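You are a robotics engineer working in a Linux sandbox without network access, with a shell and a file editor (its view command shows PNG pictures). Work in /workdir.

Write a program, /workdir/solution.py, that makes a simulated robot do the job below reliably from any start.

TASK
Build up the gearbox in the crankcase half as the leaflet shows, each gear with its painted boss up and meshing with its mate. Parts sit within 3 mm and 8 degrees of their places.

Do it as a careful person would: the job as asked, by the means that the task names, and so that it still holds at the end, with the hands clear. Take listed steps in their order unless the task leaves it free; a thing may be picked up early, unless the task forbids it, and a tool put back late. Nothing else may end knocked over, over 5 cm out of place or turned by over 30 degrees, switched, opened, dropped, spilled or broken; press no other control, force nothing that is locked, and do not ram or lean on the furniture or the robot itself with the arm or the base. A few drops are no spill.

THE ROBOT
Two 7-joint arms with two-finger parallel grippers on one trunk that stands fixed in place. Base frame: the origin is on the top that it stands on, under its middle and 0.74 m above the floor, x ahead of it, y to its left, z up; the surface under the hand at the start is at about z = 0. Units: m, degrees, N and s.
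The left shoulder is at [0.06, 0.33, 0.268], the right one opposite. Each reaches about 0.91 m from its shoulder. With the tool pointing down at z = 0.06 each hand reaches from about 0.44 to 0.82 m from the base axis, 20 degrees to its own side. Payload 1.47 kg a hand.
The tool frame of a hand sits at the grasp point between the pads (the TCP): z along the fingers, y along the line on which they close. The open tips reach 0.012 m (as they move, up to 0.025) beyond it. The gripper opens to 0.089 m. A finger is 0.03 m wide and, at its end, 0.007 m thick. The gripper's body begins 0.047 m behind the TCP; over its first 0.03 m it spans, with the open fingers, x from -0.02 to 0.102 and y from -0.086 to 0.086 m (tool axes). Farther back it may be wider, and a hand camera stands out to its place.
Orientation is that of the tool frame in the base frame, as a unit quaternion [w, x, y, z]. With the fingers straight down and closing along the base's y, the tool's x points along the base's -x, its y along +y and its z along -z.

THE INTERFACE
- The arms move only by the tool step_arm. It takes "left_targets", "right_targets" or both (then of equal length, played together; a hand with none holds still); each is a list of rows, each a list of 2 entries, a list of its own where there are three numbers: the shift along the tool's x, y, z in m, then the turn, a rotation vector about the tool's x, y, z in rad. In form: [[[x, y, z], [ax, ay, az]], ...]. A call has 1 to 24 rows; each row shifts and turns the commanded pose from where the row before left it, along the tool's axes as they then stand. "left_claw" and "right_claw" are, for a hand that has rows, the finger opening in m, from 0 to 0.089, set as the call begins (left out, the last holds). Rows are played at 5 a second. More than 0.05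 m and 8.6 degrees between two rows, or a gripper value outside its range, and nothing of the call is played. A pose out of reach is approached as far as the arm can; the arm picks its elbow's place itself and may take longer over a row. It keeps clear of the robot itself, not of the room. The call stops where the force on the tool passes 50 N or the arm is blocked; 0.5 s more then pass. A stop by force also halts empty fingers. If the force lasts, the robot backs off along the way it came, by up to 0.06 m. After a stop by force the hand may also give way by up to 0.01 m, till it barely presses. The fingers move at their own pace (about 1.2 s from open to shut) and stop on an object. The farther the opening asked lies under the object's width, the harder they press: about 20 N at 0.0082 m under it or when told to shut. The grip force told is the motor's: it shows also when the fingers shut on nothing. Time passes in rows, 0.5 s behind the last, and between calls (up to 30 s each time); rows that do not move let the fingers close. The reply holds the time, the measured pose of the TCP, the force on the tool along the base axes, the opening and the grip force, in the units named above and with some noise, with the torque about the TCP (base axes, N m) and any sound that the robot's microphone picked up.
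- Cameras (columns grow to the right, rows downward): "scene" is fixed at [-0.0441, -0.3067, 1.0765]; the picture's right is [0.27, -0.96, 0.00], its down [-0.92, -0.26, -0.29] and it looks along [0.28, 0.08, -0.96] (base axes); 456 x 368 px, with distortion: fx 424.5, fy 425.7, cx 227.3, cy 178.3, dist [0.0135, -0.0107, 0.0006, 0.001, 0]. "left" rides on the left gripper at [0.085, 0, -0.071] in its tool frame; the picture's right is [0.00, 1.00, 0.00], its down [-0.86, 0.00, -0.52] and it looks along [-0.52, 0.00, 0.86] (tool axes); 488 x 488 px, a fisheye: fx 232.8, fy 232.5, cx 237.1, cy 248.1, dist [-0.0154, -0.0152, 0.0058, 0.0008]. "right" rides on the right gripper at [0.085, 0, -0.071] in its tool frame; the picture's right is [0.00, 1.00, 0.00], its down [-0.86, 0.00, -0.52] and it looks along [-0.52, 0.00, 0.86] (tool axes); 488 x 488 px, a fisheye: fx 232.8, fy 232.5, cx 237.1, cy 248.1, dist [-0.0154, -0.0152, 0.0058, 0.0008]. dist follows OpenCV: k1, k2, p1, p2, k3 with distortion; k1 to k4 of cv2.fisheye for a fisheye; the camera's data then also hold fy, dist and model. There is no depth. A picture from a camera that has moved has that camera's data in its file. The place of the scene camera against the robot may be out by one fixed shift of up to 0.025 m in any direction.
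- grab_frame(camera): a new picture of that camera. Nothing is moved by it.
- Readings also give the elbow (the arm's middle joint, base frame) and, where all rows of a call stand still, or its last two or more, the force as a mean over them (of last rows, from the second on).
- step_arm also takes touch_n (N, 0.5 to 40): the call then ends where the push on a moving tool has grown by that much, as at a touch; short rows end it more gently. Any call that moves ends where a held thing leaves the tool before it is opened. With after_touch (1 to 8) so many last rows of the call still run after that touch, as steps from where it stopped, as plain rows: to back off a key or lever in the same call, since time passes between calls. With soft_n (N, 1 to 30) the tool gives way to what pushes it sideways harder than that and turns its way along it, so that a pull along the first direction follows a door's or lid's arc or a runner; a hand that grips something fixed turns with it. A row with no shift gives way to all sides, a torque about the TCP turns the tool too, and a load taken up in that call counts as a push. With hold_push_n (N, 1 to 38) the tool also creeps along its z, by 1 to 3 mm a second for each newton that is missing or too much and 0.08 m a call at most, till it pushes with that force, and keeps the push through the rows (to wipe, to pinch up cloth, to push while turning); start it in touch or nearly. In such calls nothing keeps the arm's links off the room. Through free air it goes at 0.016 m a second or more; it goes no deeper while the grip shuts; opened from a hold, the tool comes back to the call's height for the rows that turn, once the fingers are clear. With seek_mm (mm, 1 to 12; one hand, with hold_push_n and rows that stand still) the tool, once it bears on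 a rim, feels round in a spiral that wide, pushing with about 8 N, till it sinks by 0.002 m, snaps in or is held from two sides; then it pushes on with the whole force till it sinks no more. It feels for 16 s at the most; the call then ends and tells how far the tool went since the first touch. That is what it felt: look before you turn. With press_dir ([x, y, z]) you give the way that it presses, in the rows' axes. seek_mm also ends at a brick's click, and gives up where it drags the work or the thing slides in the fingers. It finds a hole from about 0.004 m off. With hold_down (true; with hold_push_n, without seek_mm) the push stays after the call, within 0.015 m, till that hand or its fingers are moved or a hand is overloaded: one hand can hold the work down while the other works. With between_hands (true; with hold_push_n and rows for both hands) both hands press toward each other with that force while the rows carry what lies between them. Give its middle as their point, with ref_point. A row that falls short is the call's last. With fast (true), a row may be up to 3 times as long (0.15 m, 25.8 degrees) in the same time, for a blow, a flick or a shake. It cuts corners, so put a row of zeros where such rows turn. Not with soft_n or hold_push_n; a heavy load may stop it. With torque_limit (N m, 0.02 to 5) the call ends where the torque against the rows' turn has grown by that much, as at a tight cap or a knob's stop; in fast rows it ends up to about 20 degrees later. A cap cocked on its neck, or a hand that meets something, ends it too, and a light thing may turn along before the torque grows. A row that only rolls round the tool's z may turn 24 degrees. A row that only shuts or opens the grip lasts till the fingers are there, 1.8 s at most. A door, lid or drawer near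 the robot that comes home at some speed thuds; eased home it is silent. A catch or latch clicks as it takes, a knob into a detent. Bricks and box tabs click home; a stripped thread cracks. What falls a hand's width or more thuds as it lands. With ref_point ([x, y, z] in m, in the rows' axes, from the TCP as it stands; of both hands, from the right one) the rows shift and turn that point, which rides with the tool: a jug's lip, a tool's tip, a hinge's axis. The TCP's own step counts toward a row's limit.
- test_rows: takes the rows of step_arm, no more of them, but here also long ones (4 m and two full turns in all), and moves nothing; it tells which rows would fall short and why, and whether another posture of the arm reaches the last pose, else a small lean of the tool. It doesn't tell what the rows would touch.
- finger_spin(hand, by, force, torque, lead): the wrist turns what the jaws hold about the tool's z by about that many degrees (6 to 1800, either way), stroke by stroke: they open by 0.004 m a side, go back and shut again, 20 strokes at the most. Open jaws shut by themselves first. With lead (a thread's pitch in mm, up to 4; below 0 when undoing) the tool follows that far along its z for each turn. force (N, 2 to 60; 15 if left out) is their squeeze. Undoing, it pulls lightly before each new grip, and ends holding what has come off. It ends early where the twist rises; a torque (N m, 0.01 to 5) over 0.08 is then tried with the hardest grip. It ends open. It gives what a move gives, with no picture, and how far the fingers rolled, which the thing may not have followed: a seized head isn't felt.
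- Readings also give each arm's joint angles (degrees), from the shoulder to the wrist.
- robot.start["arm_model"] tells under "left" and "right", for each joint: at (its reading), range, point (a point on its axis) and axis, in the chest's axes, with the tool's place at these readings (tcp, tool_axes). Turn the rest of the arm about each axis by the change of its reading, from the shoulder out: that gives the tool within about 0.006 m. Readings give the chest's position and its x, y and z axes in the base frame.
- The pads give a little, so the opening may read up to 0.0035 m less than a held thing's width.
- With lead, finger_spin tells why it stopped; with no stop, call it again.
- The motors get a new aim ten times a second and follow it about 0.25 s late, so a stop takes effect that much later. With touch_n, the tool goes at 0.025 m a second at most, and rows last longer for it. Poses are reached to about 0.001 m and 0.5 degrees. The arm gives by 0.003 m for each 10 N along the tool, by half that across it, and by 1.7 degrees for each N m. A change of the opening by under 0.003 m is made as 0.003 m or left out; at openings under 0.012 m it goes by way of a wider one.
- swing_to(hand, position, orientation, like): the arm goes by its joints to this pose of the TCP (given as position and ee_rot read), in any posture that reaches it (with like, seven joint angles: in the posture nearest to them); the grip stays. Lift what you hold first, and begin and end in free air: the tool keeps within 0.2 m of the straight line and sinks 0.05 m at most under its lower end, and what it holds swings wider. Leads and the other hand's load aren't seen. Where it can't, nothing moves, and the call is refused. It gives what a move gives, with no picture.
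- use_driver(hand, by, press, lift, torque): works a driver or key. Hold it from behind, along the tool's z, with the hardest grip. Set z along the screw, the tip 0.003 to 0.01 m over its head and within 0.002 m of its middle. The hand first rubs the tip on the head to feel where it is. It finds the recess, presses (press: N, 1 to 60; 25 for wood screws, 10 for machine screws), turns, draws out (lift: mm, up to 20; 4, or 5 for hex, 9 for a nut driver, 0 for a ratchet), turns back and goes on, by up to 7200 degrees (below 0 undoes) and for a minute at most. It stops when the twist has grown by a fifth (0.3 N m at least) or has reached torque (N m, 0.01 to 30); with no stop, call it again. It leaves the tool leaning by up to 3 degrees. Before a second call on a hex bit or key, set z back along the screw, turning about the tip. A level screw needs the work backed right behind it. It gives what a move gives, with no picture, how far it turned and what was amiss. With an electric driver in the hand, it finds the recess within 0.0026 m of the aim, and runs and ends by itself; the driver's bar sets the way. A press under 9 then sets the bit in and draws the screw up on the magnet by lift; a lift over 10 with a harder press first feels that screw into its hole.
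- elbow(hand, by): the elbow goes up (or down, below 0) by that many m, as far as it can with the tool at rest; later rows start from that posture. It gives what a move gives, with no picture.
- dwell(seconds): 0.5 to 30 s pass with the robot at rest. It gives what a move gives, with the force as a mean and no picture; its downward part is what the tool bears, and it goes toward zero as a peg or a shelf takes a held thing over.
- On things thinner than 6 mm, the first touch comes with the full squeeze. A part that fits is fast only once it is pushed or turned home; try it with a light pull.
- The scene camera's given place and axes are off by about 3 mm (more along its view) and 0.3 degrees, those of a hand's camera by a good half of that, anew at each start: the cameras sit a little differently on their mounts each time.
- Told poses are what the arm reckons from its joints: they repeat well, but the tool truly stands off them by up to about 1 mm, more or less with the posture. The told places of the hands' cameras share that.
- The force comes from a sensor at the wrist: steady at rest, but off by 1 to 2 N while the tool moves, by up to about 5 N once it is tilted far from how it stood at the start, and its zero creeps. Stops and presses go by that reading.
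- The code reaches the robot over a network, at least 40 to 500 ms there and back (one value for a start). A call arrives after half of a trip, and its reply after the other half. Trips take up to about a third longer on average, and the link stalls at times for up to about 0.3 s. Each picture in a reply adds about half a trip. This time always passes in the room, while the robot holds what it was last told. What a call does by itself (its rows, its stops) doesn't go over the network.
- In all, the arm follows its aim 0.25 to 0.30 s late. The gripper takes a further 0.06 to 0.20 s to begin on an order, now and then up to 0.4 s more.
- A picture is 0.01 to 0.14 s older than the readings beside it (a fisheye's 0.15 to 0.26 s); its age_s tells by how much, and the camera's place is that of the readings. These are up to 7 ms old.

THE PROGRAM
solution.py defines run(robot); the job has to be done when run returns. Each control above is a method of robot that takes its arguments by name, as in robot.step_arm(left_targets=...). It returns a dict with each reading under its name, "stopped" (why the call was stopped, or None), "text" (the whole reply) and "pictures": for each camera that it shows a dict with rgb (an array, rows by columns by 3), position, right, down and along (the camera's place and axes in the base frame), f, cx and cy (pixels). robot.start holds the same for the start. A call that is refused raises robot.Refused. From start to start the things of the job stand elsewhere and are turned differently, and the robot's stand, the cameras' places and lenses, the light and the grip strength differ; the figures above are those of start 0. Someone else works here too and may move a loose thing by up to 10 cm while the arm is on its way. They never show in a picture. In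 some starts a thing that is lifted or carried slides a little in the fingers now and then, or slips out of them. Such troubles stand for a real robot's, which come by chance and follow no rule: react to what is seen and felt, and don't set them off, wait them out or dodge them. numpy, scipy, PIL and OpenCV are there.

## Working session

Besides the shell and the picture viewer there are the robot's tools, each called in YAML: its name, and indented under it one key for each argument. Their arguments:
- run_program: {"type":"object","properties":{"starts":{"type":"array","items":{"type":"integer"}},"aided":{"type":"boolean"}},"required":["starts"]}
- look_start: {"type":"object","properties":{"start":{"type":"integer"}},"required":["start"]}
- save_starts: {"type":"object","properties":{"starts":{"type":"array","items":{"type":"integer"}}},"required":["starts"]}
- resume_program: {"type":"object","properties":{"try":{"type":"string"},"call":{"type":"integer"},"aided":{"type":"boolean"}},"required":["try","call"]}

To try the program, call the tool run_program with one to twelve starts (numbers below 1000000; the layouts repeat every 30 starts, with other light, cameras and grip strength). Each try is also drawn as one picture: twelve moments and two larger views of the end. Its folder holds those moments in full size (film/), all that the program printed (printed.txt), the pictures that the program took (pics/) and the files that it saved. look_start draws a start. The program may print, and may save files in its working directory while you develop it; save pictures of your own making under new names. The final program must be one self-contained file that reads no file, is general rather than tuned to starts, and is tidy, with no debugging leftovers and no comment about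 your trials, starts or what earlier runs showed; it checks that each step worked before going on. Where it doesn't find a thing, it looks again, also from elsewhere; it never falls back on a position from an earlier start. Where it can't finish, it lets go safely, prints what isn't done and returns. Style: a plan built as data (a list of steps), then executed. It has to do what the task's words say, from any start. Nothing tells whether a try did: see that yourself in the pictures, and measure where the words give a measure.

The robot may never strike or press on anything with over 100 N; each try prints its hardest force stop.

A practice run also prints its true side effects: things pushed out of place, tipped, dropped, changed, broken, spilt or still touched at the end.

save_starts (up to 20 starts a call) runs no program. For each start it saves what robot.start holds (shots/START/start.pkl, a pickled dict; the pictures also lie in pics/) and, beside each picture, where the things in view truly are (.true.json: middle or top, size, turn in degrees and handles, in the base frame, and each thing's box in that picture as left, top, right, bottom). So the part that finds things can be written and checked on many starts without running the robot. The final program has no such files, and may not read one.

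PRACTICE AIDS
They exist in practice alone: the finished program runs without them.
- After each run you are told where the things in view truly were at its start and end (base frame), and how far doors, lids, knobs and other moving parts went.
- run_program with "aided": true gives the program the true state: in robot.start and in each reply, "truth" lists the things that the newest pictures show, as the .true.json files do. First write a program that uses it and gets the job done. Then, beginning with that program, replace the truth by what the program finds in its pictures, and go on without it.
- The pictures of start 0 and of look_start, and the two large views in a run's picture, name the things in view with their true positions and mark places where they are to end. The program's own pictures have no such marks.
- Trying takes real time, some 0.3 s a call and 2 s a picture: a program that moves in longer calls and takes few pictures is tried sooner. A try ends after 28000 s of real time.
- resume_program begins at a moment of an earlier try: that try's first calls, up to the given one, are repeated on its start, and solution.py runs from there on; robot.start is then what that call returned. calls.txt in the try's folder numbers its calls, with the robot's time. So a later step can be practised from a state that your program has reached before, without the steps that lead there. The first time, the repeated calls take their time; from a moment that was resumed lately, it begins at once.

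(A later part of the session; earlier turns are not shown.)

run_program:
  starts: [144,145,146,147,148,149,150,151,152,153,154,155]

```text
start 144: the program ran to its end; ended at 873 s after 474 calls; force stops 0; side effects: none; picture: runs/034_start144/film.png
truly, at the start (base frame, m): shaft bearing middle [0.236, 0.456, 0.018], turned -73.0 degrees; shaft bearing middle [0.22, 0.353, 0.018], turned 165.0 degrees; main shaft middle [0.461, 0.335, 0.065], turned -90.0 degrees; lay shaft middle [0.462, 0.385, 0.065], turned -90.0 degrees; white marked lay gear middle [0.448, -0.08, 0.02], turned -90.0 degrees; red marked main gear middle [0.383, 0.335, 0.02], turned -90.0 degrees; red marked lay gear middle [0.425, -0.202, 0.02], turned 138.0 degrees; yellow marked main gear middle [0.383, 0.41, 0.02], turned -90.0 degrees; yellow marked lay gear middle [0.358, -0.08, 0.02], turned -90.0 degrees; blue marked main gear middle [0.331, 0.485, 0.02], turned -114.0 degrees; blue marked lay gear middle [0.333, -0.152, 0.02], turned 131.0 degrees; thrust washer middle [0.298, 0.34, 0.021], turned -90.0 degrees; thrust washer middle [0.298, 0.4, 0.021], turned -90.0 degrees; shift drum middle [0.505, 0.389, 0.046], turned 106.0 degrees; kick start spindle middle [0.321, 0.396, 0.056], turned -83.0 degrees; oil strainer middle [0.243, -0.08, 0.029], turned -90.0 degrees
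truly, at the end (base frame, m): shaft bearing middle [0.369, 0.147, 0.056], turned 180.0 degrees; main shaft middle [0.37, 0.147, 0.09], turned -164.0 degrees; lay shaft middle [0.369, 0.105, 0.09], turned -155.0 degrees; white marked lay gear middle [0.37, 0.105, 0.071], turned -106.0 degrees; red marked main gear middle [0.369, 0.147, 0.087], turned 156.0 degrees; red marked lay gear middle [0.369, 0.105, 0.087], turned -143.0 degrees; yellow marked main gear middle [0.369, 0.147, 0.103], turned 178.0 degrees; yellow marked lay gear middle [0.369, 0.105, 0.103], turned -18.0 degrees; blue marked main gear middle [0.37, 0.147, 0.119], turned 146.0 degrees; blue marked lay gear middle [0.369, 0.105, 0.119], turned -168.0 degrees; thrust washer middle [0.37, 0.147, 0.128], turned -93.0 degrees; thrust washer middle [0.37, 0.105, 0.128], turned 101.0 degrees; shift drum middle [0.429, 0.129, 0.084], turned 93.0 degrees; kick start spindle middle [0.357, 0.047, 0.082], turned -172.0 degrees; oil strainer middle [0.313, 0.14, 0.053], turned -90.0 degrees; hollow dowel middle [0.444, 0.234, 0.06], turned -171.0 degrees
main shaft's bearing (picture 2): it is not where it was
The gearbox is built up.

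start 145: the program ran to its end; ended at 908 s after 443 calls; force stops 0; side effects: none; picture: runs/034_start145/film.png
truly, at the start (base frame, m): shaft bearing middle [0.232, 0.025, 0.018], turned -132.0 degrees; shaft bearing middle [0.131, 0.058, 0.006], turned 52.0 degrees; main shaft middle [0.37, 0.205, 0.064], turned 86.0 degrees; lay shaft middle [0.461, 0.235, 0.065], turned -90.0 degrees; white marked lay gear middle [0.448, -0.23, 0.02], turned -90.0 degrees; red marked main gear middle [0.515, 0.335, 0.008], turned -158.0 degrees; red marked lay gear middle [0.435, -0.361, 0.02], turned 162.0 degrees; yellow marked main gear middle [0.364, 0.269, 0.02], turned 42.0 degrees; yellow marked lay gear middle [0.358, -0.23, 0.02], turned -90.0 degrees; blue marked main gear middle [0.383, 0.335, 0.02], turned -90.0 degrees; blue marked lay gear middle [0.515, -0.334, 0.014], turned 7.0 degrees; thrust washer middle [0.298, 0.19, 0.021], turned -90.0 degrees; thrust washer middle [0.298, 0.25, 0.021], turned -90.0 degrees; shift drum middle [0.302, 0.293, 0.058], turned 21.0 degrees; kick start spindle middle [0.513, 0.267, 0.044], turned -55.0 degrees; oil strainer middle [0.243, -0.23, 0.029], turned -90.0 degrees
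truly, at the end (base frame, m): shaft bearing middle [0.369, -0.003, 0.056], turned -179.0 degrees; main shaft middle [0.369, -0.003, 0.09], turned 68.0 degrees; lay shaft middle [0.369, -0.045, 0.09], turned -135.0 degrees; white marked lay gear middle [0.37, -0.045, 0.071], turned -22.0 degrees; red marked lay gear middle [0.369, -0.046, 0.087], turned -119.0 degrees; yellow marked lay gear middle [0.37, -0.045, 0.103], turned -27.0 degrees; blue marked main gear middle [0.369, -0.003, 0.119], turned -165.0 degrees; blue marked lay gear middle [0.369, -0.045, 0.119], turned 123.0 degrees; thrust washer middle [0.369, -0.003, 0.128], turned -90.0 degrees; thrust washer middle [0.37, -0.045, 0.128], turned -85.0 degrees; shift drum middle [0.429, -0.021, 0.084], turned 16.0 degrees; kick start spindle middle [0.357, -0.103, 0.082], turned -126.0 degrees; oil strainer middle [0.313, -0.01, 0.053], turned -89.0 degrees; hollow dowel middle [0.295, -0.111, 0.06], turned -136.0 degrees; hollow dowel middle [0.444, 0.084, 0.06], turned -34.0 degrees; blue work shirt middle [0.276, 0.545, 0.048], its own corners (two of the hem, then the upper outer ends) [[0.272, 0.639, 0.008], [0.295, 0.533, 0.006], [0.15, 0.63, 0.016], [0.339, 0.612, 0.005]], the middle of its top edge [0.238, 0.435, 0.008], 12% lying open
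The gearbox is built up.

start 146: the program ran to its end; ended at 891 s after 509 calls; force stops 0; side effects: none; picture: runs/034_start146/film.png
truly, at the start (base frame, m): shaft bearing middle [0.09, 0.139, 0.006], turned 2.0 degrees; shaft bearing middle [0.122, -0.068, 0.006], turned -24.0 degrees; main shaft middle [0.431, 0.132, 0.064], turned -8.0 degrees; lay shaft middle [0.461, 0.085, 0.065], turned -90.0 degrees; white marked lay gear middle [0.447, -0.352, 0.02], turned 93.0 degrees; red marked main gear middle [0.395, 0.036, 0.02], turned -62.0 degrees; red marked lay gear middle [0.506, -0.512, 0.017], turned 169.0 degrees; yellow marked main gear middle [0.383, 0.11, 0.02], turned -90.0 degrees; yellow marked lay gear middle [0.362, -0.344, 0.02], turned 47.0 degrees; blue marked main gear middle [0.335, 0.177, 0.02], turned -175.0 degrees; blue marked lay gear middle [0.358, -0.475, 0.02], turned -90.0 degrees; thrust washer middle [0.298, 0.04, 0.021], turned -90.0 degrees; thrust washer middle [0.298, 0.1, 0.021], turned -90.0 degrees; shift drum middle [0.512, 0.189, 0.046], turned 26.0 degrees; kick start spindle middle [0.461, 0.188, 0.062], turned -90.0 degrees; oil strainer middle [0.243, -0.38, 0.029], turned -90.0 degrees
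truly, at the end (base frame, m): shaft bearing middle [0.369, -0.153, 0.056], turned -17.0 degrees; main shaft middle [0.369, -0.153, 0.09], turned -36.0 degrees; lay shaft middle [0.369, -0.195, 0.09], turned -85.0 degrees; white marked lay gear middle [0.369, -0.196, 0.071], turned 31.0 degrees; red marked lay gear middle [0.369, -0.195, 0.087], turned -103.0 degrees; yellow marked lay gear middle [0.37, -0.195, 0.103], turned 162.0 degrees; blue marked main gear middle [0.369, -0.153, 0.119], turned 177.0 degrees; blue marked lay gear middle [0.369, -0.195, 0.119], turned 27.0 degrees; thrust washer middle [0.369, -0.153, 0.128], turned -80.0 degrees; thrust washer middle [0.37, -0.195, 0.128], turned -90.0 degrees; shift drum middle [0.429, -0.171, 0.084], turned 20.0 degrees; kick start spindle middle [0.357, -0.253, 0.082], turned -148.0 degrees; oil strainer middle [0.313, -0.16, 0.053], turned -90.0 degrees; hollow dowel middle [0.295, -0.262, 0.06], turned -177.0 degrees; hollow dowel middle [0.444, -0.065, 0.06], turned -160.0 degrees; blue work shirt middle [0.325, 0.378, 0.048], its own corners (two of the hem, then the upper outer ends) [[0.32, 0.472, 0.008], [0.344, 0.367, 0.006], [0.197, 0.462, 0.016], [0.387, 0.445, 0.005]], the middle of its top edge [0.288, 0.268, 0.008], 12% lying open
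red main gear (picture 5): it slipped out of the fingers
yellow main gear (picture 6): it slipped out of the fingers
The gearbox is built up.

start 147: the program ran to its end; ended at 851 s after 466 calls; force stops 0; side effects: none; picture: runs/034_start147/film.png
truly, at the start (base frame, m): shaft bearing middle [0.202, -0.098, 0.018], turned -77.0 degrees; shaft bearing middle [0.217, 0.121, 0.018], turned 156.0 degrees; main shaft middle [0.316, 0.281, 0.064], turned -146.0 degrees; lay shaft middle [0.461, 0.185, 0.065], turned -90.0 degrees; white marked lay gear middle [0.464, -0.265, 0.02], turned -50.0 degrees; red marked main gear middle [0.409, 0.156, 0.02], turned 80.0 degrees; red marked lay gear middle [0.456, -0.408, 0.02], turned 41.0 degrees; yellow marked main gear middle [0.383, 0.21, 0.02], turned -90.0 degrees; yellow marked lay gear middle [0.351, -0.26, 0.02], turned -90.0 degrees; blue marked main gear middle [0.383, 0.285, 0.02], turned -90.0 degrees; blue marked lay gear middle [0.373, -0.427, 0.02], turned 176.0 degrees; thrust washer middle [0.298, 0.14, 0.021], turned -90.0 degrees; thrust washer middle [0.298, 0.2, 0.021], turned -90.0 degrees; shift drum middle [0.514, 0.199, 0.046], turned -29.0 degrees; kick start spindle middle [0.518, 0.263, 0.044], turned 161.0 degrees; oil strainer middle [0.243, -0.28, 0.029], turned -90.0 degrees
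truly, at the end (base frame, m): shaft bearing middle [0.369, -0.053, 0.056], turned -101.0 degrees; main shaft middle [0.369, -0.053, 0.09], turned 132.0 degrees; lay shaft middle [0.369, -0.095, 0.09], turned -118.0 degrees; white marked lay gear middle [0.37, -0.095, 0.071], turned 38.0 degrees; red marked main gear middle [0.369, -0.053, 0.087], turned 10.0 degrees; red marked lay gear middle [0.37, -0.095, 0.087], turned 148.0 degrees; yellow marked main gear middle [0.369, -0.053, 0.103], turned -124.0 degrees; yellow marked lay gear middle [0.37, -0.095, 0.103], turned -6.0 degrees; blue marked main gear middle [0.369, -0.053, 0.119], turned -104.0 degrees; blue marked lay gear middle [0.37, -0.095, 0.119], turned -78.0 degrees; thrust washer middle [0.369, -0.053, 0.128], turned -94.0 degrees; thrust washer middle [0.369, -0.095, 0.128], turned -95.0 degrees; shift drum middle [0.429, -0.071, 0.084], turned -65.0 degrees; kick start spindle middle [0.357, -0.153, 0.082], turned 92.0 degrees; oil strainer middle [0.313, -0.06, 0.053], turned -90.0 degrees; hollow dowel middle [0.295, -0.162, 0.06], turned -50.0 degrees
yellow lay gear (picture 6): it is not where it was
The gearbox is built up.

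start 148: the program ran to its end; ended at 1017 s after 463 calls; force stops 0; side effects: none; picture: runs/034_start148/film.png
truly, at the start (base frame, m): shaft bearing middle [0.027, 0.182, 0.006], turned 98.0 degrees; shaft bearing middle [0.161, 0.049, 0.018], turned 163.0 degrees; main shaft middle [0.296, 0.258, 0.064], turned -114.0 degrees; lay shaft middle [0.411, 0.235, 0.065], turned -90.0 degrees; white marked lay gear middle [0.392, -0.248, 0.02], turned 139.0 degrees; red marked main gear middle [0.353, 0.235, 0.02], turned -6.0 degrees; red marked lay gear middle [0.433, -0.34, 0.02], turned 173.0 degrees; yellow marked main gear middle [0.266, 0.335, 0.02], turned 107.0 degrees; yellow marked lay gear middle [0.291, -0.24, 0.02], turned -50.0 degrees; blue marked main gear middle [0.343, 0.333, 0.02], turned 145.0 degrees; blue marked lay gear middle [0.333, -0.338, 0.02], turned 97.0 degrees; thrust washer middle [0.248, 0.19, 0.021], turned -90.0 degrees; thrust washer middle [0.248, 0.25, 0.021], turned -90.0 degrees; shift drum middle [0.46, 0.348, 0.046], turned -166.0 degrees; kick start spindle middle [0.444, 0.284, 0.056], turned -45.0 degrees; oil strainer middle [0.193, -0.23, 0.029], turned -90.0 degrees
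truly, at the end (base frame, m): shaft bearing middle [0.319, -0.003, 0.056], turned 135.0 degrees; main shaft middle [0.319, -0.003, 0.09], turned 164.0 degrees; lay shaft middle [0.319, -0.045, 0.09], turned -123.0 degrees; white marked lay gear middle [0.32, -0.045, 0.071], turned 151.0 degrees; red marked lay gear middle [0.319, -0.045, 0.087], turned -87.0 degrees; yellow marked lay gear middle [0.32, -0.045, 0.103], turned 38.0 degrees; blue marked main gear middle [0.319, -0.003, 0.119], turned 54.0 degrees; blue marked lay gear middle [0.319, -0.045, 0.119], turned -167.0 degrees; thrust washer middle [0.319, -0.003, 0.128], turned -90.0 degrees; thrust washer middle [0.319, -0.046, 0.128], turned -102.0 degrees; shift drum middle [0.379, -0.021, 0.084], turned 167.0 degrees; kick start spindle middle [0.307, -0.103, 0.082], turned -108.0 degrees; oil strainer middle [0.263, -0.01, 0.053], turned 91.0 degrees; hollow dowel middle [0.394, 0.085, 0.06], turned -28.0 degrees; hollow dowel middle [0.245, -0.111, 0.06], turned -95.0 degrees; blue work shirt middle [0.25, 0.539, 0.048], its own corners (two of the hem, then the upper outer ends) [[0.249, 0.634, 0.008], [0.269, 0.527, 0.006], [0.126, 0.628, 0.016], [0.316, 0.604, 0.005]], the middle of its top edge [0.209, 0.431, 0.008], 12% lying open
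white lay gear (picture 4): it is not where it was
The gearbox is built up.

start 149: the program ran to its end; ended at 935 s after 515 calls; force stops 0; side effects: none; picture: runs/034_start149/film.png
truly, at the start (base frame, m): shaft bearing middle [0.135, 0.032, 0.006], turned -55.0 degrees; shaft bearing middle [0.21, 0.162, 0.018], turned 55.0 degrees; main shaft middle [0.385, 0.119, 0.064], turned -173.0 degrees; lay shaft middle [0.462, 0.185, 0.065], turned -90.0 degrees; white marked lay gear middle [0.448, -0.28, 0.02], turned -90.0 degrees; red marked main gear middle [0.515, 0.226, 0.014], turned -10.0 degrees; red marked lay gear middle [0.488, -0.415, 0.02], turned -53.0 degrees; yellow marked main gear middle [0.404, 0.206, 0.02], turned -20.0 degrees; yellow marked lay gear middle [0.358, -0.28, 0.02], turned -90.0 degrees; blue marked main gear middle [0.33, 0.304, 0.02], turned 143.0 degrees; blue marked lay gear middle [0.402, -0.369, 0.02], turned -149.0 degrees; thrust washer middle [0.298, 0.14, 0.021], turned -90.0 degrees; thrust washer middle [0.298, 0.2, 0.021], turned -90.0 degrees; shift drum middle [0.312, 0.16, 0.058], turned 2.0 degrees; kick start spindle middle [0.387, 0.303, 0.026], turned 93.0 degrees; oil strainer middle [0.243, -0.28, 0.029], turned -90.0 degrees
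truly, at the end (base frame, m): shaft bearing middle [0.369, -0.053, 0.056], turned -11.0 degrees; main shaft middle [0.369, -0.053, 0.09], turned 166.0 degrees; lay shaft middle [0.369, -0.095, 0.09], turned -121.0 degrees; white marked lay gear middle [0.369, -0.095, 0.071], turned -9.0 degrees; red marked lay gear middle [0.37, -0.094, 0.087], turned 33.0 degrees; yellow marked lay gear middle [0.369, -0.094, 0.103], turned 11.0 degrees; blue marked main gear middle [0.369, -0.053, 0.119], turned 169.0 degrees; blue marked lay gear middle [0.369, -0.095, 0.119], turned -59.0 degrees; thrust washer middle [0.369, -0.052, 0.128], turned -89.0 degrees; thrust washer middle [0.37, -0.094, 0.128], turned -88.0 degrees; shift drum middle [0.429, -0.071, 0.084], turned -59.0 degrees; kick start spindle middle [0.357, -0.153, 0.082], turned 134.0 degrees; oil strainer middle [0.313, -0.06, 0.053], turned -89.0 degrees; blue work shirt middle [0.333, 0.481, 0.048], its own corners (two of the hem, then the upper outer ends) [[0.322, 0.575, 0.008], [0.352, 0.471, 0.006], [0.2, 0.557, 0.016], [0.391, 0.552, 0.005]], the middle of its top edge [0.303, 0.369, 0.008], 12% lying open; orange washing basket middle [0.31, 0.472, 0.043], turned -88.0 degrees
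yellow main gear (picture 6): it is not where it was
lay shaft's thrust washer (picture 8): it is caught on something
The gearbox is built up.

start 150: the program ran to its end; ended at 761 s after 429 calls; force stops 0; side effects: none; picture: runs/034_start150/film.png
truly, at the start (base frame, m): shaft bearing middle [0.092, 0.025, 0.006], turned 144.0 degrees; shaft bearing middle [0.285, 0.076, 0.018], turned 180.0 degrees; main shaft middle [0.461, -0.065, 0.065], turned -90.0 degrees; lay shaft middle [0.461, -0.015, 0.065], turned -90.0 degrees; white marked lay gear middle [0.448, -0.48, 0.02], turned -90.0 degrees; red marked main gear middle [0.358, -0.046, 0.02], turned -101.0 degrees; red marked lay gear middle [0.474, -0.628, 0.02], turned -25.0 degrees; yellow marked main gear middle [0.358, 0.02, 0.02], turned -75.0 degrees; yellow marked lay gear middle [0.351, -0.465, 0.02], turned -173.0 degrees; blue marked main gear middle [0.383, 0.085, 0.02], turned -90.0 degrees; blue marked lay gear middle [0.371, -0.58, 0.02], turned -105.0 degrees; thrust washer middle [0.298, -0.06, 0.021], turned -90.0 degrees; thrust washer middle [0.298, 0.0, 0.021], turned -90.0 degrees; shift drum middle [0.506, 0.041, 0.046], turned -178.0 degrees; kick start spindle middle [0.461, 0.088, 0.062], turned -90.0 degrees; oil strainer middle [0.243, -0.48, 0.029], turned -90.0 degrees
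truly, at the end (base frame, m): shaft bearing middle [0.369, -0.295, 0.056], turned 45.0 degrees; shaft bearing middle [0.369, -0.253, 0.056], turned -155.0 degrees; main shaft middle [0.369, -0.253, 0.09], turned -119.0 degrees; lay shaft middle [0.369, -0.295, 0.09], turned -73.0 degrees; white marked lay gear middle [0.369, -0.296, 0.071], turned -135.0 degrees; red marked main gear middle [0.37, -0.253, 0.087], turned -87.0 degrees; red marked lay gear middle [0.369, -0.295, 0.087], turned 83.0 degrees; yellow marked main gear middle [0.37, -0.253, 0.103], turned -71.0 degrees; yellow marked lay gear middle [0.369, -0.295, 0.103], turned -62.0 degrees; blue marked main gear middle [0.37, -0.253, 0.119], turned -84.0 degrees; blue marked lay gear middle [0.369, -0.295, 0.119], turned 24.0 degrees; thrust washer middle [0.369, -0.295, 0.128], turned -82.0 degrees; thrust washer middle [0.37, -0.253, 0.128], turned -84.0 degrees; shift drum middle [0.429, -0.271, 0.084], turned 174.0 degrees; kick start spindle middle [0.357, -0.353, 0.082], turned -99.0 degrees; oil strainer middle [0.313, -0.261, 0.053], turned -91.0 degrees
The gearbox is built up.

start 151: the program ran to its end; ended at 1052 s after 562 calls; force stops 0; side effects: none; picture: runs/034_start151/film.png
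truly, at the start (base frame, m): shaft bearing middle [0.085, -0.055, 0.006], turned 118.0 degrees; shaft bearing middle [0.169, 0.051, 0.018], turned 86.0 degrees; main shaft middle [0.411, 0.185, 0.065], turned -90.0 degrees; lay shaft middle [0.411, 0.235, 0.065], turned -90.0 degrees; white marked lay gear middle [0.398, -0.23, 0.02], turned -90.0 degrees; red marked main gear middle [0.329, 0.22, 0.02], turned 177.0 degrees; red marked lay gear middle [0.408, -0.362, 0.02], turned 116.0 degrees; yellow marked main gear middle [0.466, 0.292, 0.014], turned 160.0 degrees; yellow marked lay gear middle [0.308, -0.23, 0.02], turned -90.0 degrees; blue marked main gear middle [0.349, 0.321, 0.02], turned -4.0 degrees; blue marked lay gear middle [0.329, -0.301, 0.02], turned -172.0 degrees; thrust washer middle [0.248, 0.19, 0.021], turned -90.0 degrees; thrust washer middle [0.248, 0.25, 0.021], turned -90.0 degrees; shift drum middle [0.273, 0.214, 0.058], turned 41.0 degrees; kick start spindle middle [0.411, 0.338, 0.062], turned -90.0 degrees; oil strainer middle [0.193, -0.23, 0.029], turned -90.0 degrees
truly, at the end (base frame, m): shaft bearing middle [0.319, -0.003, 0.056], turned 47.0 degrees; main shaft middle [0.319, -0.003, 0.09], turned -151.0 degrees; lay shaft middle [0.319, -0.045, 0.09], turned -133.0 degrees; white marked lay gear middle [0.32, -0.045, 0.071], turned -89.0 degrees; red marked lay gear middle [0.32, -0.045, 0.087], turned -138.0 degrees; yellow marked lay gear middle [0.32, -0.045, 0.103], turned -29.0 degrees; blue marked main gear middle [0.319, -0.003, 0.119], turned -35.0 degrees; blue marked lay gear middle [0.32, -0.045, 0.119], turned -94.0 degrees; thrust washer middle [0.32, -0.045, 0.128], turned -94.0 degrees; thrust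 washer middle [0.319, -0.003, 0.128], turned -127.0 degrees; shift drum middle [0.379, -0.021, 0.084], turned 59.0 degrees; kick start spindle middle [0.307, -0.103, 0.082], turned -171.0 degrees; oil strainer middle [0.263, -0.01, 0.053], turned 90.0 degrees; hollow dowel middle [0.245, -0.111, 0.06], turned 24.0 degrees; hollow dowel middle [0.394, 0.085, 0.06], turned 99.0 degrees; blue work shirt middle [0.321, 0.527, 0.048], its own corners (two of the hem, then the upper outer ends) [[0.312, 0.621, 0.008], [0.341, 0.516, 0.006], [0.19, 0.605, 0.016], [0.381, 0.597, 0.005]], the middle of its top edge [0.289, 0.415, 0.008], 12% lying open
lay shaft's bearing (picture 2): it slipped out of the fingers
white lay gear (picture 4): it slipped out of the fingers
white lay gear (picture 4): it slipped out of the fingers
red lay gear (picture 5): it slipped out of the fingers
yellow main gear (picture 6): it slipped out of the fingers
The gearbox is built up.

start 152: the program ran to its end; ended at 931 s after 466 calls; force stops 0; side effects: none; picture: runs/034_start152/film.png
truly, at the start (base frame, m): shaft bearing middle [0.196, -0.018, 0.018], turned 24.0 degrees; shaft bearing middle [0.241, 0.333, 0.018], turned 20.0 degrees; main shaft middle [0.398, 0.381, 0.064], turned 65.0 degrees; lay shaft middle [0.462, 0.285, 0.065], turned -90.0 degrees; white marked lay gear middle [0.446, -0.159, 0.02], turned -30.0 degrees; red marked main gear middle [0.425, 0.22, 0.02], turned 89.0 degrees; red marked lay gear middle [0.511, -0.303, 0.016], turned 118.0 degrees; yellow marked main gear middle [0.379, 0.305, 0.02], turned -80.0 degrees; yellow marked lay gear middle [0.347, -0.186, 0.02], turned -147.0 degrees; blue marked main gear middle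 [0.311, 0.394, 0.02], turned -20.0 degrees; blue marked lay gear middle [0.414, -0.306, 0.02], turned 168.0 degrees; thrust washer middle [0.298, 0.24, 0.021], turned -90.0 degrees; thrust washer middle [0.298, 0.3, 0.021], turned -90.0 degrees; shift drum middle [0.321, 0.246, 0.058], turned 86.0 degrees; kick start spindle middle [0.389, 0.362, 0.026], turned -108.0 degrees; oil strainer middle [0.243, -0.18, 0.029], turned -90.0 degrees
truly, at the end (base frame, m): shaft bearing middle [0.369, 0.047, 0.056], turned 54.0 degrees; main shaft middle [0.369, 0.047, 0.09], turned -35.0 degrees; lay shaft middle [0.369, 0.005, 0.09], turned -130.0 degrees; white marked lay gear middle [0.369, 0.005, 0.071], turned 53.0 degrees; red marked main gear middle [0.369, 0.047, 0.087], turned 21.0 degrees; red marked lay gear middle [0.37, 0.005, 0.087], turned 176.0 degrees; yellow marked main gear middle [0.369, 0.047, 0.103], turned -151.0 degrees; yellow marked lay gear middle [0.37, 0.005, 0.103], turned -64.0 degrees; blue marked main gear middle [0.369, 0.047, 0.119], turned -36.0 degrees; blue marked lay gear middle [0.369, 0.005, 0.119], turned -97.0 degrees; thrust washer middle [0.369, 0.005, 0.128], turned -101.0 degrees; thrust washer middle [0.369, 0.047, 0.128], turned 107.0 degrees; shift drum middle [0.429, 0.029, 0.084], turned 40.0 degrees; kick start spindle middle [0.357, -0.053, 0.082], turned 16.0 degrees; oil strainer middle [0.313, 0.04, 0.053], turned -90.0 degrees; hollow dowel middle [0.443, 0.135, 0.06], turned -127.0 degrees
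The gearbox is built up.

start 153: the program ran to its end; ended at 954 s after 479 calls; force stops 0; side effects: none; picture: runs/034_start153/film.png
truly, at the start (base frame, m): shaft bearing middle [0.09, 0.003, 0.006], turned -155.0 degrees; shaft bearing middle [0.162, -0.014, 0.018], turned 85.0 degrees; main shaft middle [0.446, 0.349, 0.064], turned 27.0 degrees; lay shaft middle [0.411, 0.235, 0.065], turned -90.0 degrees; white marked lay gear middle [0.398, -0.23, 0.02], turned -90.0 degrees; red marked main gear middle [0.467, 0.292, 0.008], turned -89.0 degrees; red marked lay gear middle [0.443, -0.323, 0.02], turned 117.0 degrees; yellow marked main gear middle [0.345, 0.327, 0.02], turned -27.0 degrees; yellow marked lay gear middle [0.308, -0.23, 0.02], turned -90.0 degrees; blue marked main gear middle [0.254, 0.347, 0.02], turned -107.0 degrees; blue marked lay gear middle [0.288, -0.348, 0.02], turned 76.0 degrees; thrust washer middle [0.248, 0.19, 0.021], turned -90.0 degrees; thrust washer middle [0.248, 0.25, 0.021], turned -90.0 degrees; shift drum middle [0.298, 0.208, 0.058], turned 36.0 degrees; kick start spindle middle [0.285, 0.283, 0.056], turned -21.0 degrees; oil strainer middle [0.193, -0.23, 0.029], turned -90.0 degrees
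truly, at the end (base frame, m): shaft bearing middle [0.319, -0.003, 0.056], turned 116.0 degrees; main shaft middle [0.319, -0.003, 0.09], turned -73.0 degrees; lay shaft middle [0.319, -0.045, 0.09], turned -128.0 degrees; white marked lay gear middle [0.319, -0.045, 0.071], turned 4.0 degrees; red marked main gear middle [0.32, -0.003, 0.087], turned -111.0 degrees; red marked lay gear middle [0.319, -0.045, 0.087], turned 164.0 degrees; yellow marked main gear middle [0.32, -0.003, 0.103], turned -118.0 degrees; yellow marked lay gear middle [0.319, -0.045, 0.103], turned -26.0 degrees; blue marked main gear middle [0.319, -0.003, 0.119], turned -139.0 degrees; blue marked lay gear middle [0.319, -0.045, 0.119], turned -170.0 degrees; thrust washer middle [0.319, -0.003, 0.128], turned -54.0 degrees; thrust washer middle [0.319, -0.045, 0.128], turned -79.0 degrees; shift drum middle [0.379, -0.021, 0.084], turned -17.0 degrees; kick start spindle middle [0.307, -0.103, 0.082], turned -81.0 degrees; oil strainer middle [0.263, -0.01, 0.053], turned 90.0 degrees; hollow dowel middle [0.394, 0.085, 0.06], turned -72.0 degrees
blue main gear (picture 7): the fingers met something
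The gearbox is built up.

start 154: the program ran to its end; ended at 832 s after 463 calls; force stops 0; side effects: none; picture: runs/034_start154/film.png
truly, at the start (base frame, m): shaft bearing middle [0.166, 0.019, 0.018], turned -53.0 degrees; shaft bearing middle [0.247, 0.333, 0.018], turned 20.0 degrees; main shaft middle [0.461, 0.28, 0.052], turned 126.0 degrees; lay shaft middle [0.411, 0.185, 0.065], turned -90.0 degrees; white marked lay gear middle [0.398, -0.28, 0.02], turned -90.0 degrees; red marked main gear middle [0.373, 0.147, 0.02], turned 167.0 degrees; red marked lay gear middle [0.441, -0.406, 0.02], turned -98.0 degrees; yellow marked main gear middle [0.333, 0.21, 0.02], turned -89.0 degrees; yellow marked lay gear middle [0.308, -0.28, 0.02], turned -90.0 degrees; blue marked main gear middle [0.333, 0.285, 0.02], turned -90.0 degrees; blue marked lay gear middle [0.308, -0.375, 0.02], turned -90.0 degrees; thrust washer middle [0.248, 0.14, 0.021], turned -90.0 degrees; thrust washer middle [0.248, 0.201, 0.021], turned -91.0 degrees; shift drum middle [0.321, 0.177, 0.029], turned 82.0 degrees; kick start spindle middle [0.411, 0.288, 0.062], turned -90.0 degrees; oil strainer middle [0.193, -0.28, 0.029], turned -90.0 degrees
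truly, at the end (base frame, m): shaft bearing middle [0.319, -0.053, 0.056], turned -90.0 degrees; main shaft middle [0.319, -0.053, 0.09], turned 82.0 degrees; lay shaft middle [0.319, -0.095, 0.09], turned -125.0 degrees; white marked lay gear middle [0.319, -0.095, 0.071], turned -7.0 degrees; red marked main gear middle [0.319, -0.053, 0.087], turned 86.0 degrees; red marked lay gear middle [0.32, -0.095, 0.087], turned 13.0 degrees; yellow marked lay gear middle [0.319, -0.095, 0.103], turned -20.0 degrees; blue marked main gear middle [0.319, -0.053, 0.119], turned -108.0 degrees; blue marked lay gear middle [0.319, -0.095, 0.119], turned 19.0 degrees; thrust washer middle [0.319, -0.053, 0.128], turned -79.0 degrees; thrust washer middle [0.319, -0.095, 0.128], turned -85.0 degrees; shift drum middle [0.379, -0.071, 0.084], turned 136.0 degrees; kick start spindle middle [0.307, -0.153, 0.082], turned -158.0 degrees; oil strainer middle [0.263, -0.06, 0.053], turned 90.0 degrees; hollow dowel middle [0.245, -0.161, 0.06], turned 85.0 degrees; hollow dowel middle [0.394, 0.034, 0.06], turned -174.0 degrees
The gearbox is built up.

start 155: the program ran to its end; ended at 966 s after 471 calls; force stops 0; side effects: none; picture: runs/034_start155/film.png
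truly, at the start (base frame, m): shaft bearing middle [0.141, 0.199, 0.018], turned 85.0 degrees; shaft bearing middle [0.163, 0.487, 0.018], turned 2.0 degrees; main shaft middle [0.439, 0.44, 0.064], turned 24.0 degrees; lay shaft middle [0.412, 0.385, 0.065], turned -90.0 degrees; white marked lay gear middle [0.398, -0.08, 0.02], turned -90.0 degrees; red marked main gear middle [0.333, 0.335, 0.02], turned -90.0 degrees; red marked lay gear middle [0.46, -0.192, 0.017], turned 26.0 degrees; yellow marked main gear middle [0.352, 0.419, 0.02], turned -128.0 degrees; yellow marked lay gear middle [0.317, -0.102, 0.02], turned 59.0 degrees; blue marked main gear middle [0.358, 0.504, 0.02], turned -178.0 degrees; blue marked lay gear middle [0.304, -0.196, 0.02], turned -177.0 degrees; thrust washer middle [0.248, 0.34, 0.021], turned -90.0 degrees; thrust washer middle [0.248, 0.4, 0.021], turned -90.0 degrees; shift drum middle [0.251, 0.469, 0.058], turned -147.0 degrees; kick start spindle middle [0.283, 0.349, 0.056], turned 62.0 degrees; oil strainer middle [0.193, -0.08, 0.029], turned -90.0 degrees
truly, at the end (base frame, m): shaft bearing middle [0.319, 0.147, 0.056], turned -133.0 degrees; main shaft middle [0.319, 0.147, 0.09], turned -27.0 degrees; lay shaft middle [0.319, 0.105, 0.09], turned -156.0 degrees; white marked lay gear middle [0.319, 0.105, 0.071], turned -100.0 degrees; red marked main gear middle [0.319, 0.147, 0.087], turned 145.0 degrees; red marked lay gear middle [0.319, 0.105, 0.087], turned 118.0 degrees; yellow marked main gear middle [0.319, 0.147, 0.103], turned 143.0 degrees; yellow marked lay gear middle [0.319, 0.105, 0.103], turned 122.0 degrees; blue marked main gear middle [0.319, 0.147, 0.119], turned 33.0 degrees; blue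 marked lay gear middle [0.319, 0.105, 0.119], turned -97.0 degrees; thrust washer middle [0.319, 0.105, 0.128], turned 113.0 degrees; thrust washer middle [0.32, 0.147, 0.128], turned -97.0 degrees; shift drum middle [0.38, 0.129, 0.084], turned 174.0 degrees; kick start spindle middle [0.307, 0.047, 0.082], turned 7.0 degrees; oil strainer middle [0.263, 0.14, 0.053], turned -91.0 degrees; hollow dowel middle [0.245, 0.038, 0.06], turned -26.0 degrees
The gearbox is built up.
```

```bash
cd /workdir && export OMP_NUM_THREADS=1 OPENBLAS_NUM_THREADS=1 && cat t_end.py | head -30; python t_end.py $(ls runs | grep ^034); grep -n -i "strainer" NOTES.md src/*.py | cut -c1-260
```

```text
"crops of the seats from a try's own last pictures"
from dv import *
from PIL import Image
import os
def views(run):
    for f in sorted(glob.glob(f'runs/{run}/pics/*_left.json')+glob.glob(f'runs/{run}/pics/*_right.json'),key=lambda f:-int(os.path.basename(f).split('_')[0])):
        d=json.load(open(f));d['rgb']=np.array(Image.open(f[:-4]+'png').convert('RGB'))
        v=View(d,Pose(np.zeros(3)),20,np.zeros(9),np.ones(3));v.k=os.path.basename(f)[:-5];yield v
ims=[]
for run in sys.argv[1:]:
    s=int(run.split('start')[1]);c=survey_data(s%30)[1].astype(float)
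    V=list(itertools.islice(views(run),14))
    for at,half in((FAR_LUG+2*UP,24),(NEAR_LUG+2*UP,24),(vec(0,-25,90),85)):
        P=c+at
        v=next((v for v in V if norm(v.project(P)-v.centre)<200 and v.project(P)[1]<330 and norm(v.pose.at-P)<(270 if half<50 else 400)),V[0])
        im,_=crop(v,P,half,160);im=np.clip(im*1.3,0,255).astype(np.uint8)
        cv2.putText(im,f'{s} {v.k[:3]}',(2,12),0,.4,(255,255,0));ims.append(im)
sheet(ims,'a',9)
NOTES.md:2:Leaflet: 1 case; 2 two bearings; 3 main shaft (+y seat) & lay shaft (-y seat); 4 white lay; 5 red main+lay; 6 yellow; 7 blue; 8 two washers; 9 drum (far boss) + kick spindle (-y boss); 10 two dowels (far +y lug, near -y lug) + strainer (slot).
NOTES.md:4:Board coords "rel" = relative to strainer start centre. Board never rotated. Leaflet: bottom x_rel 274, top x_rel 432 z 264, y_rel 20..440.
NOTES.md:15:Parts (mm from foot): drum stub r6 0-12, r17 12-80, stub r5.5 80-92; spindle r6.5 0-88, brass r13.5 14-19, spring r12.5, brass r14 44-49; main shaft r7.3 0-103, pinion r14 22-32, collar r9.5 -38; lay r7.3 collar r10 22-24; gear boss r12 h16, bore ~
NOTES.md:19:Case never rotated/always same on board (case frame: main seat). board x-180.5..129 y-412..387; rack x74..110.5 y162.5..363 top35; rail x-75..-67 y165..280 top20; strainer holder x-136..-114 y-256..-198 top22; dowel holder x-138..-114 y-367..-287 t
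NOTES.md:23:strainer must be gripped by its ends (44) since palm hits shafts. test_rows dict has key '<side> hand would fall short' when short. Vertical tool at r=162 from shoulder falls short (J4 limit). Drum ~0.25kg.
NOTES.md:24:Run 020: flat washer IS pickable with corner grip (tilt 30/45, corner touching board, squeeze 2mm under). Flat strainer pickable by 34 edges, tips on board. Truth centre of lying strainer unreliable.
src/25_case.py:23:# of the strainer and of the dowels; then the case's stand, the web between its seats and the strainer's pocket.
src/30_shapes.py:150:STRAINER = Plate(44, 5, 34, 4)
src/50_grips.py:61:    STRAINER: [Grip(44, 18), Grip(44, 25, cost=1), Grip(44, 19, 25, 3, 2), Grip(44, 20, 90, -1.6, 2, 2),
src/60_plan.py:51:    Step(10, "oil strainer", STRAINER, SLOT, 36, 50, 7),
src/60_plan.py:57:    (STRAINER, -126, (-227,), 12), (DOWEL, -126, (-302, -352), 12)] for y in ys]
```

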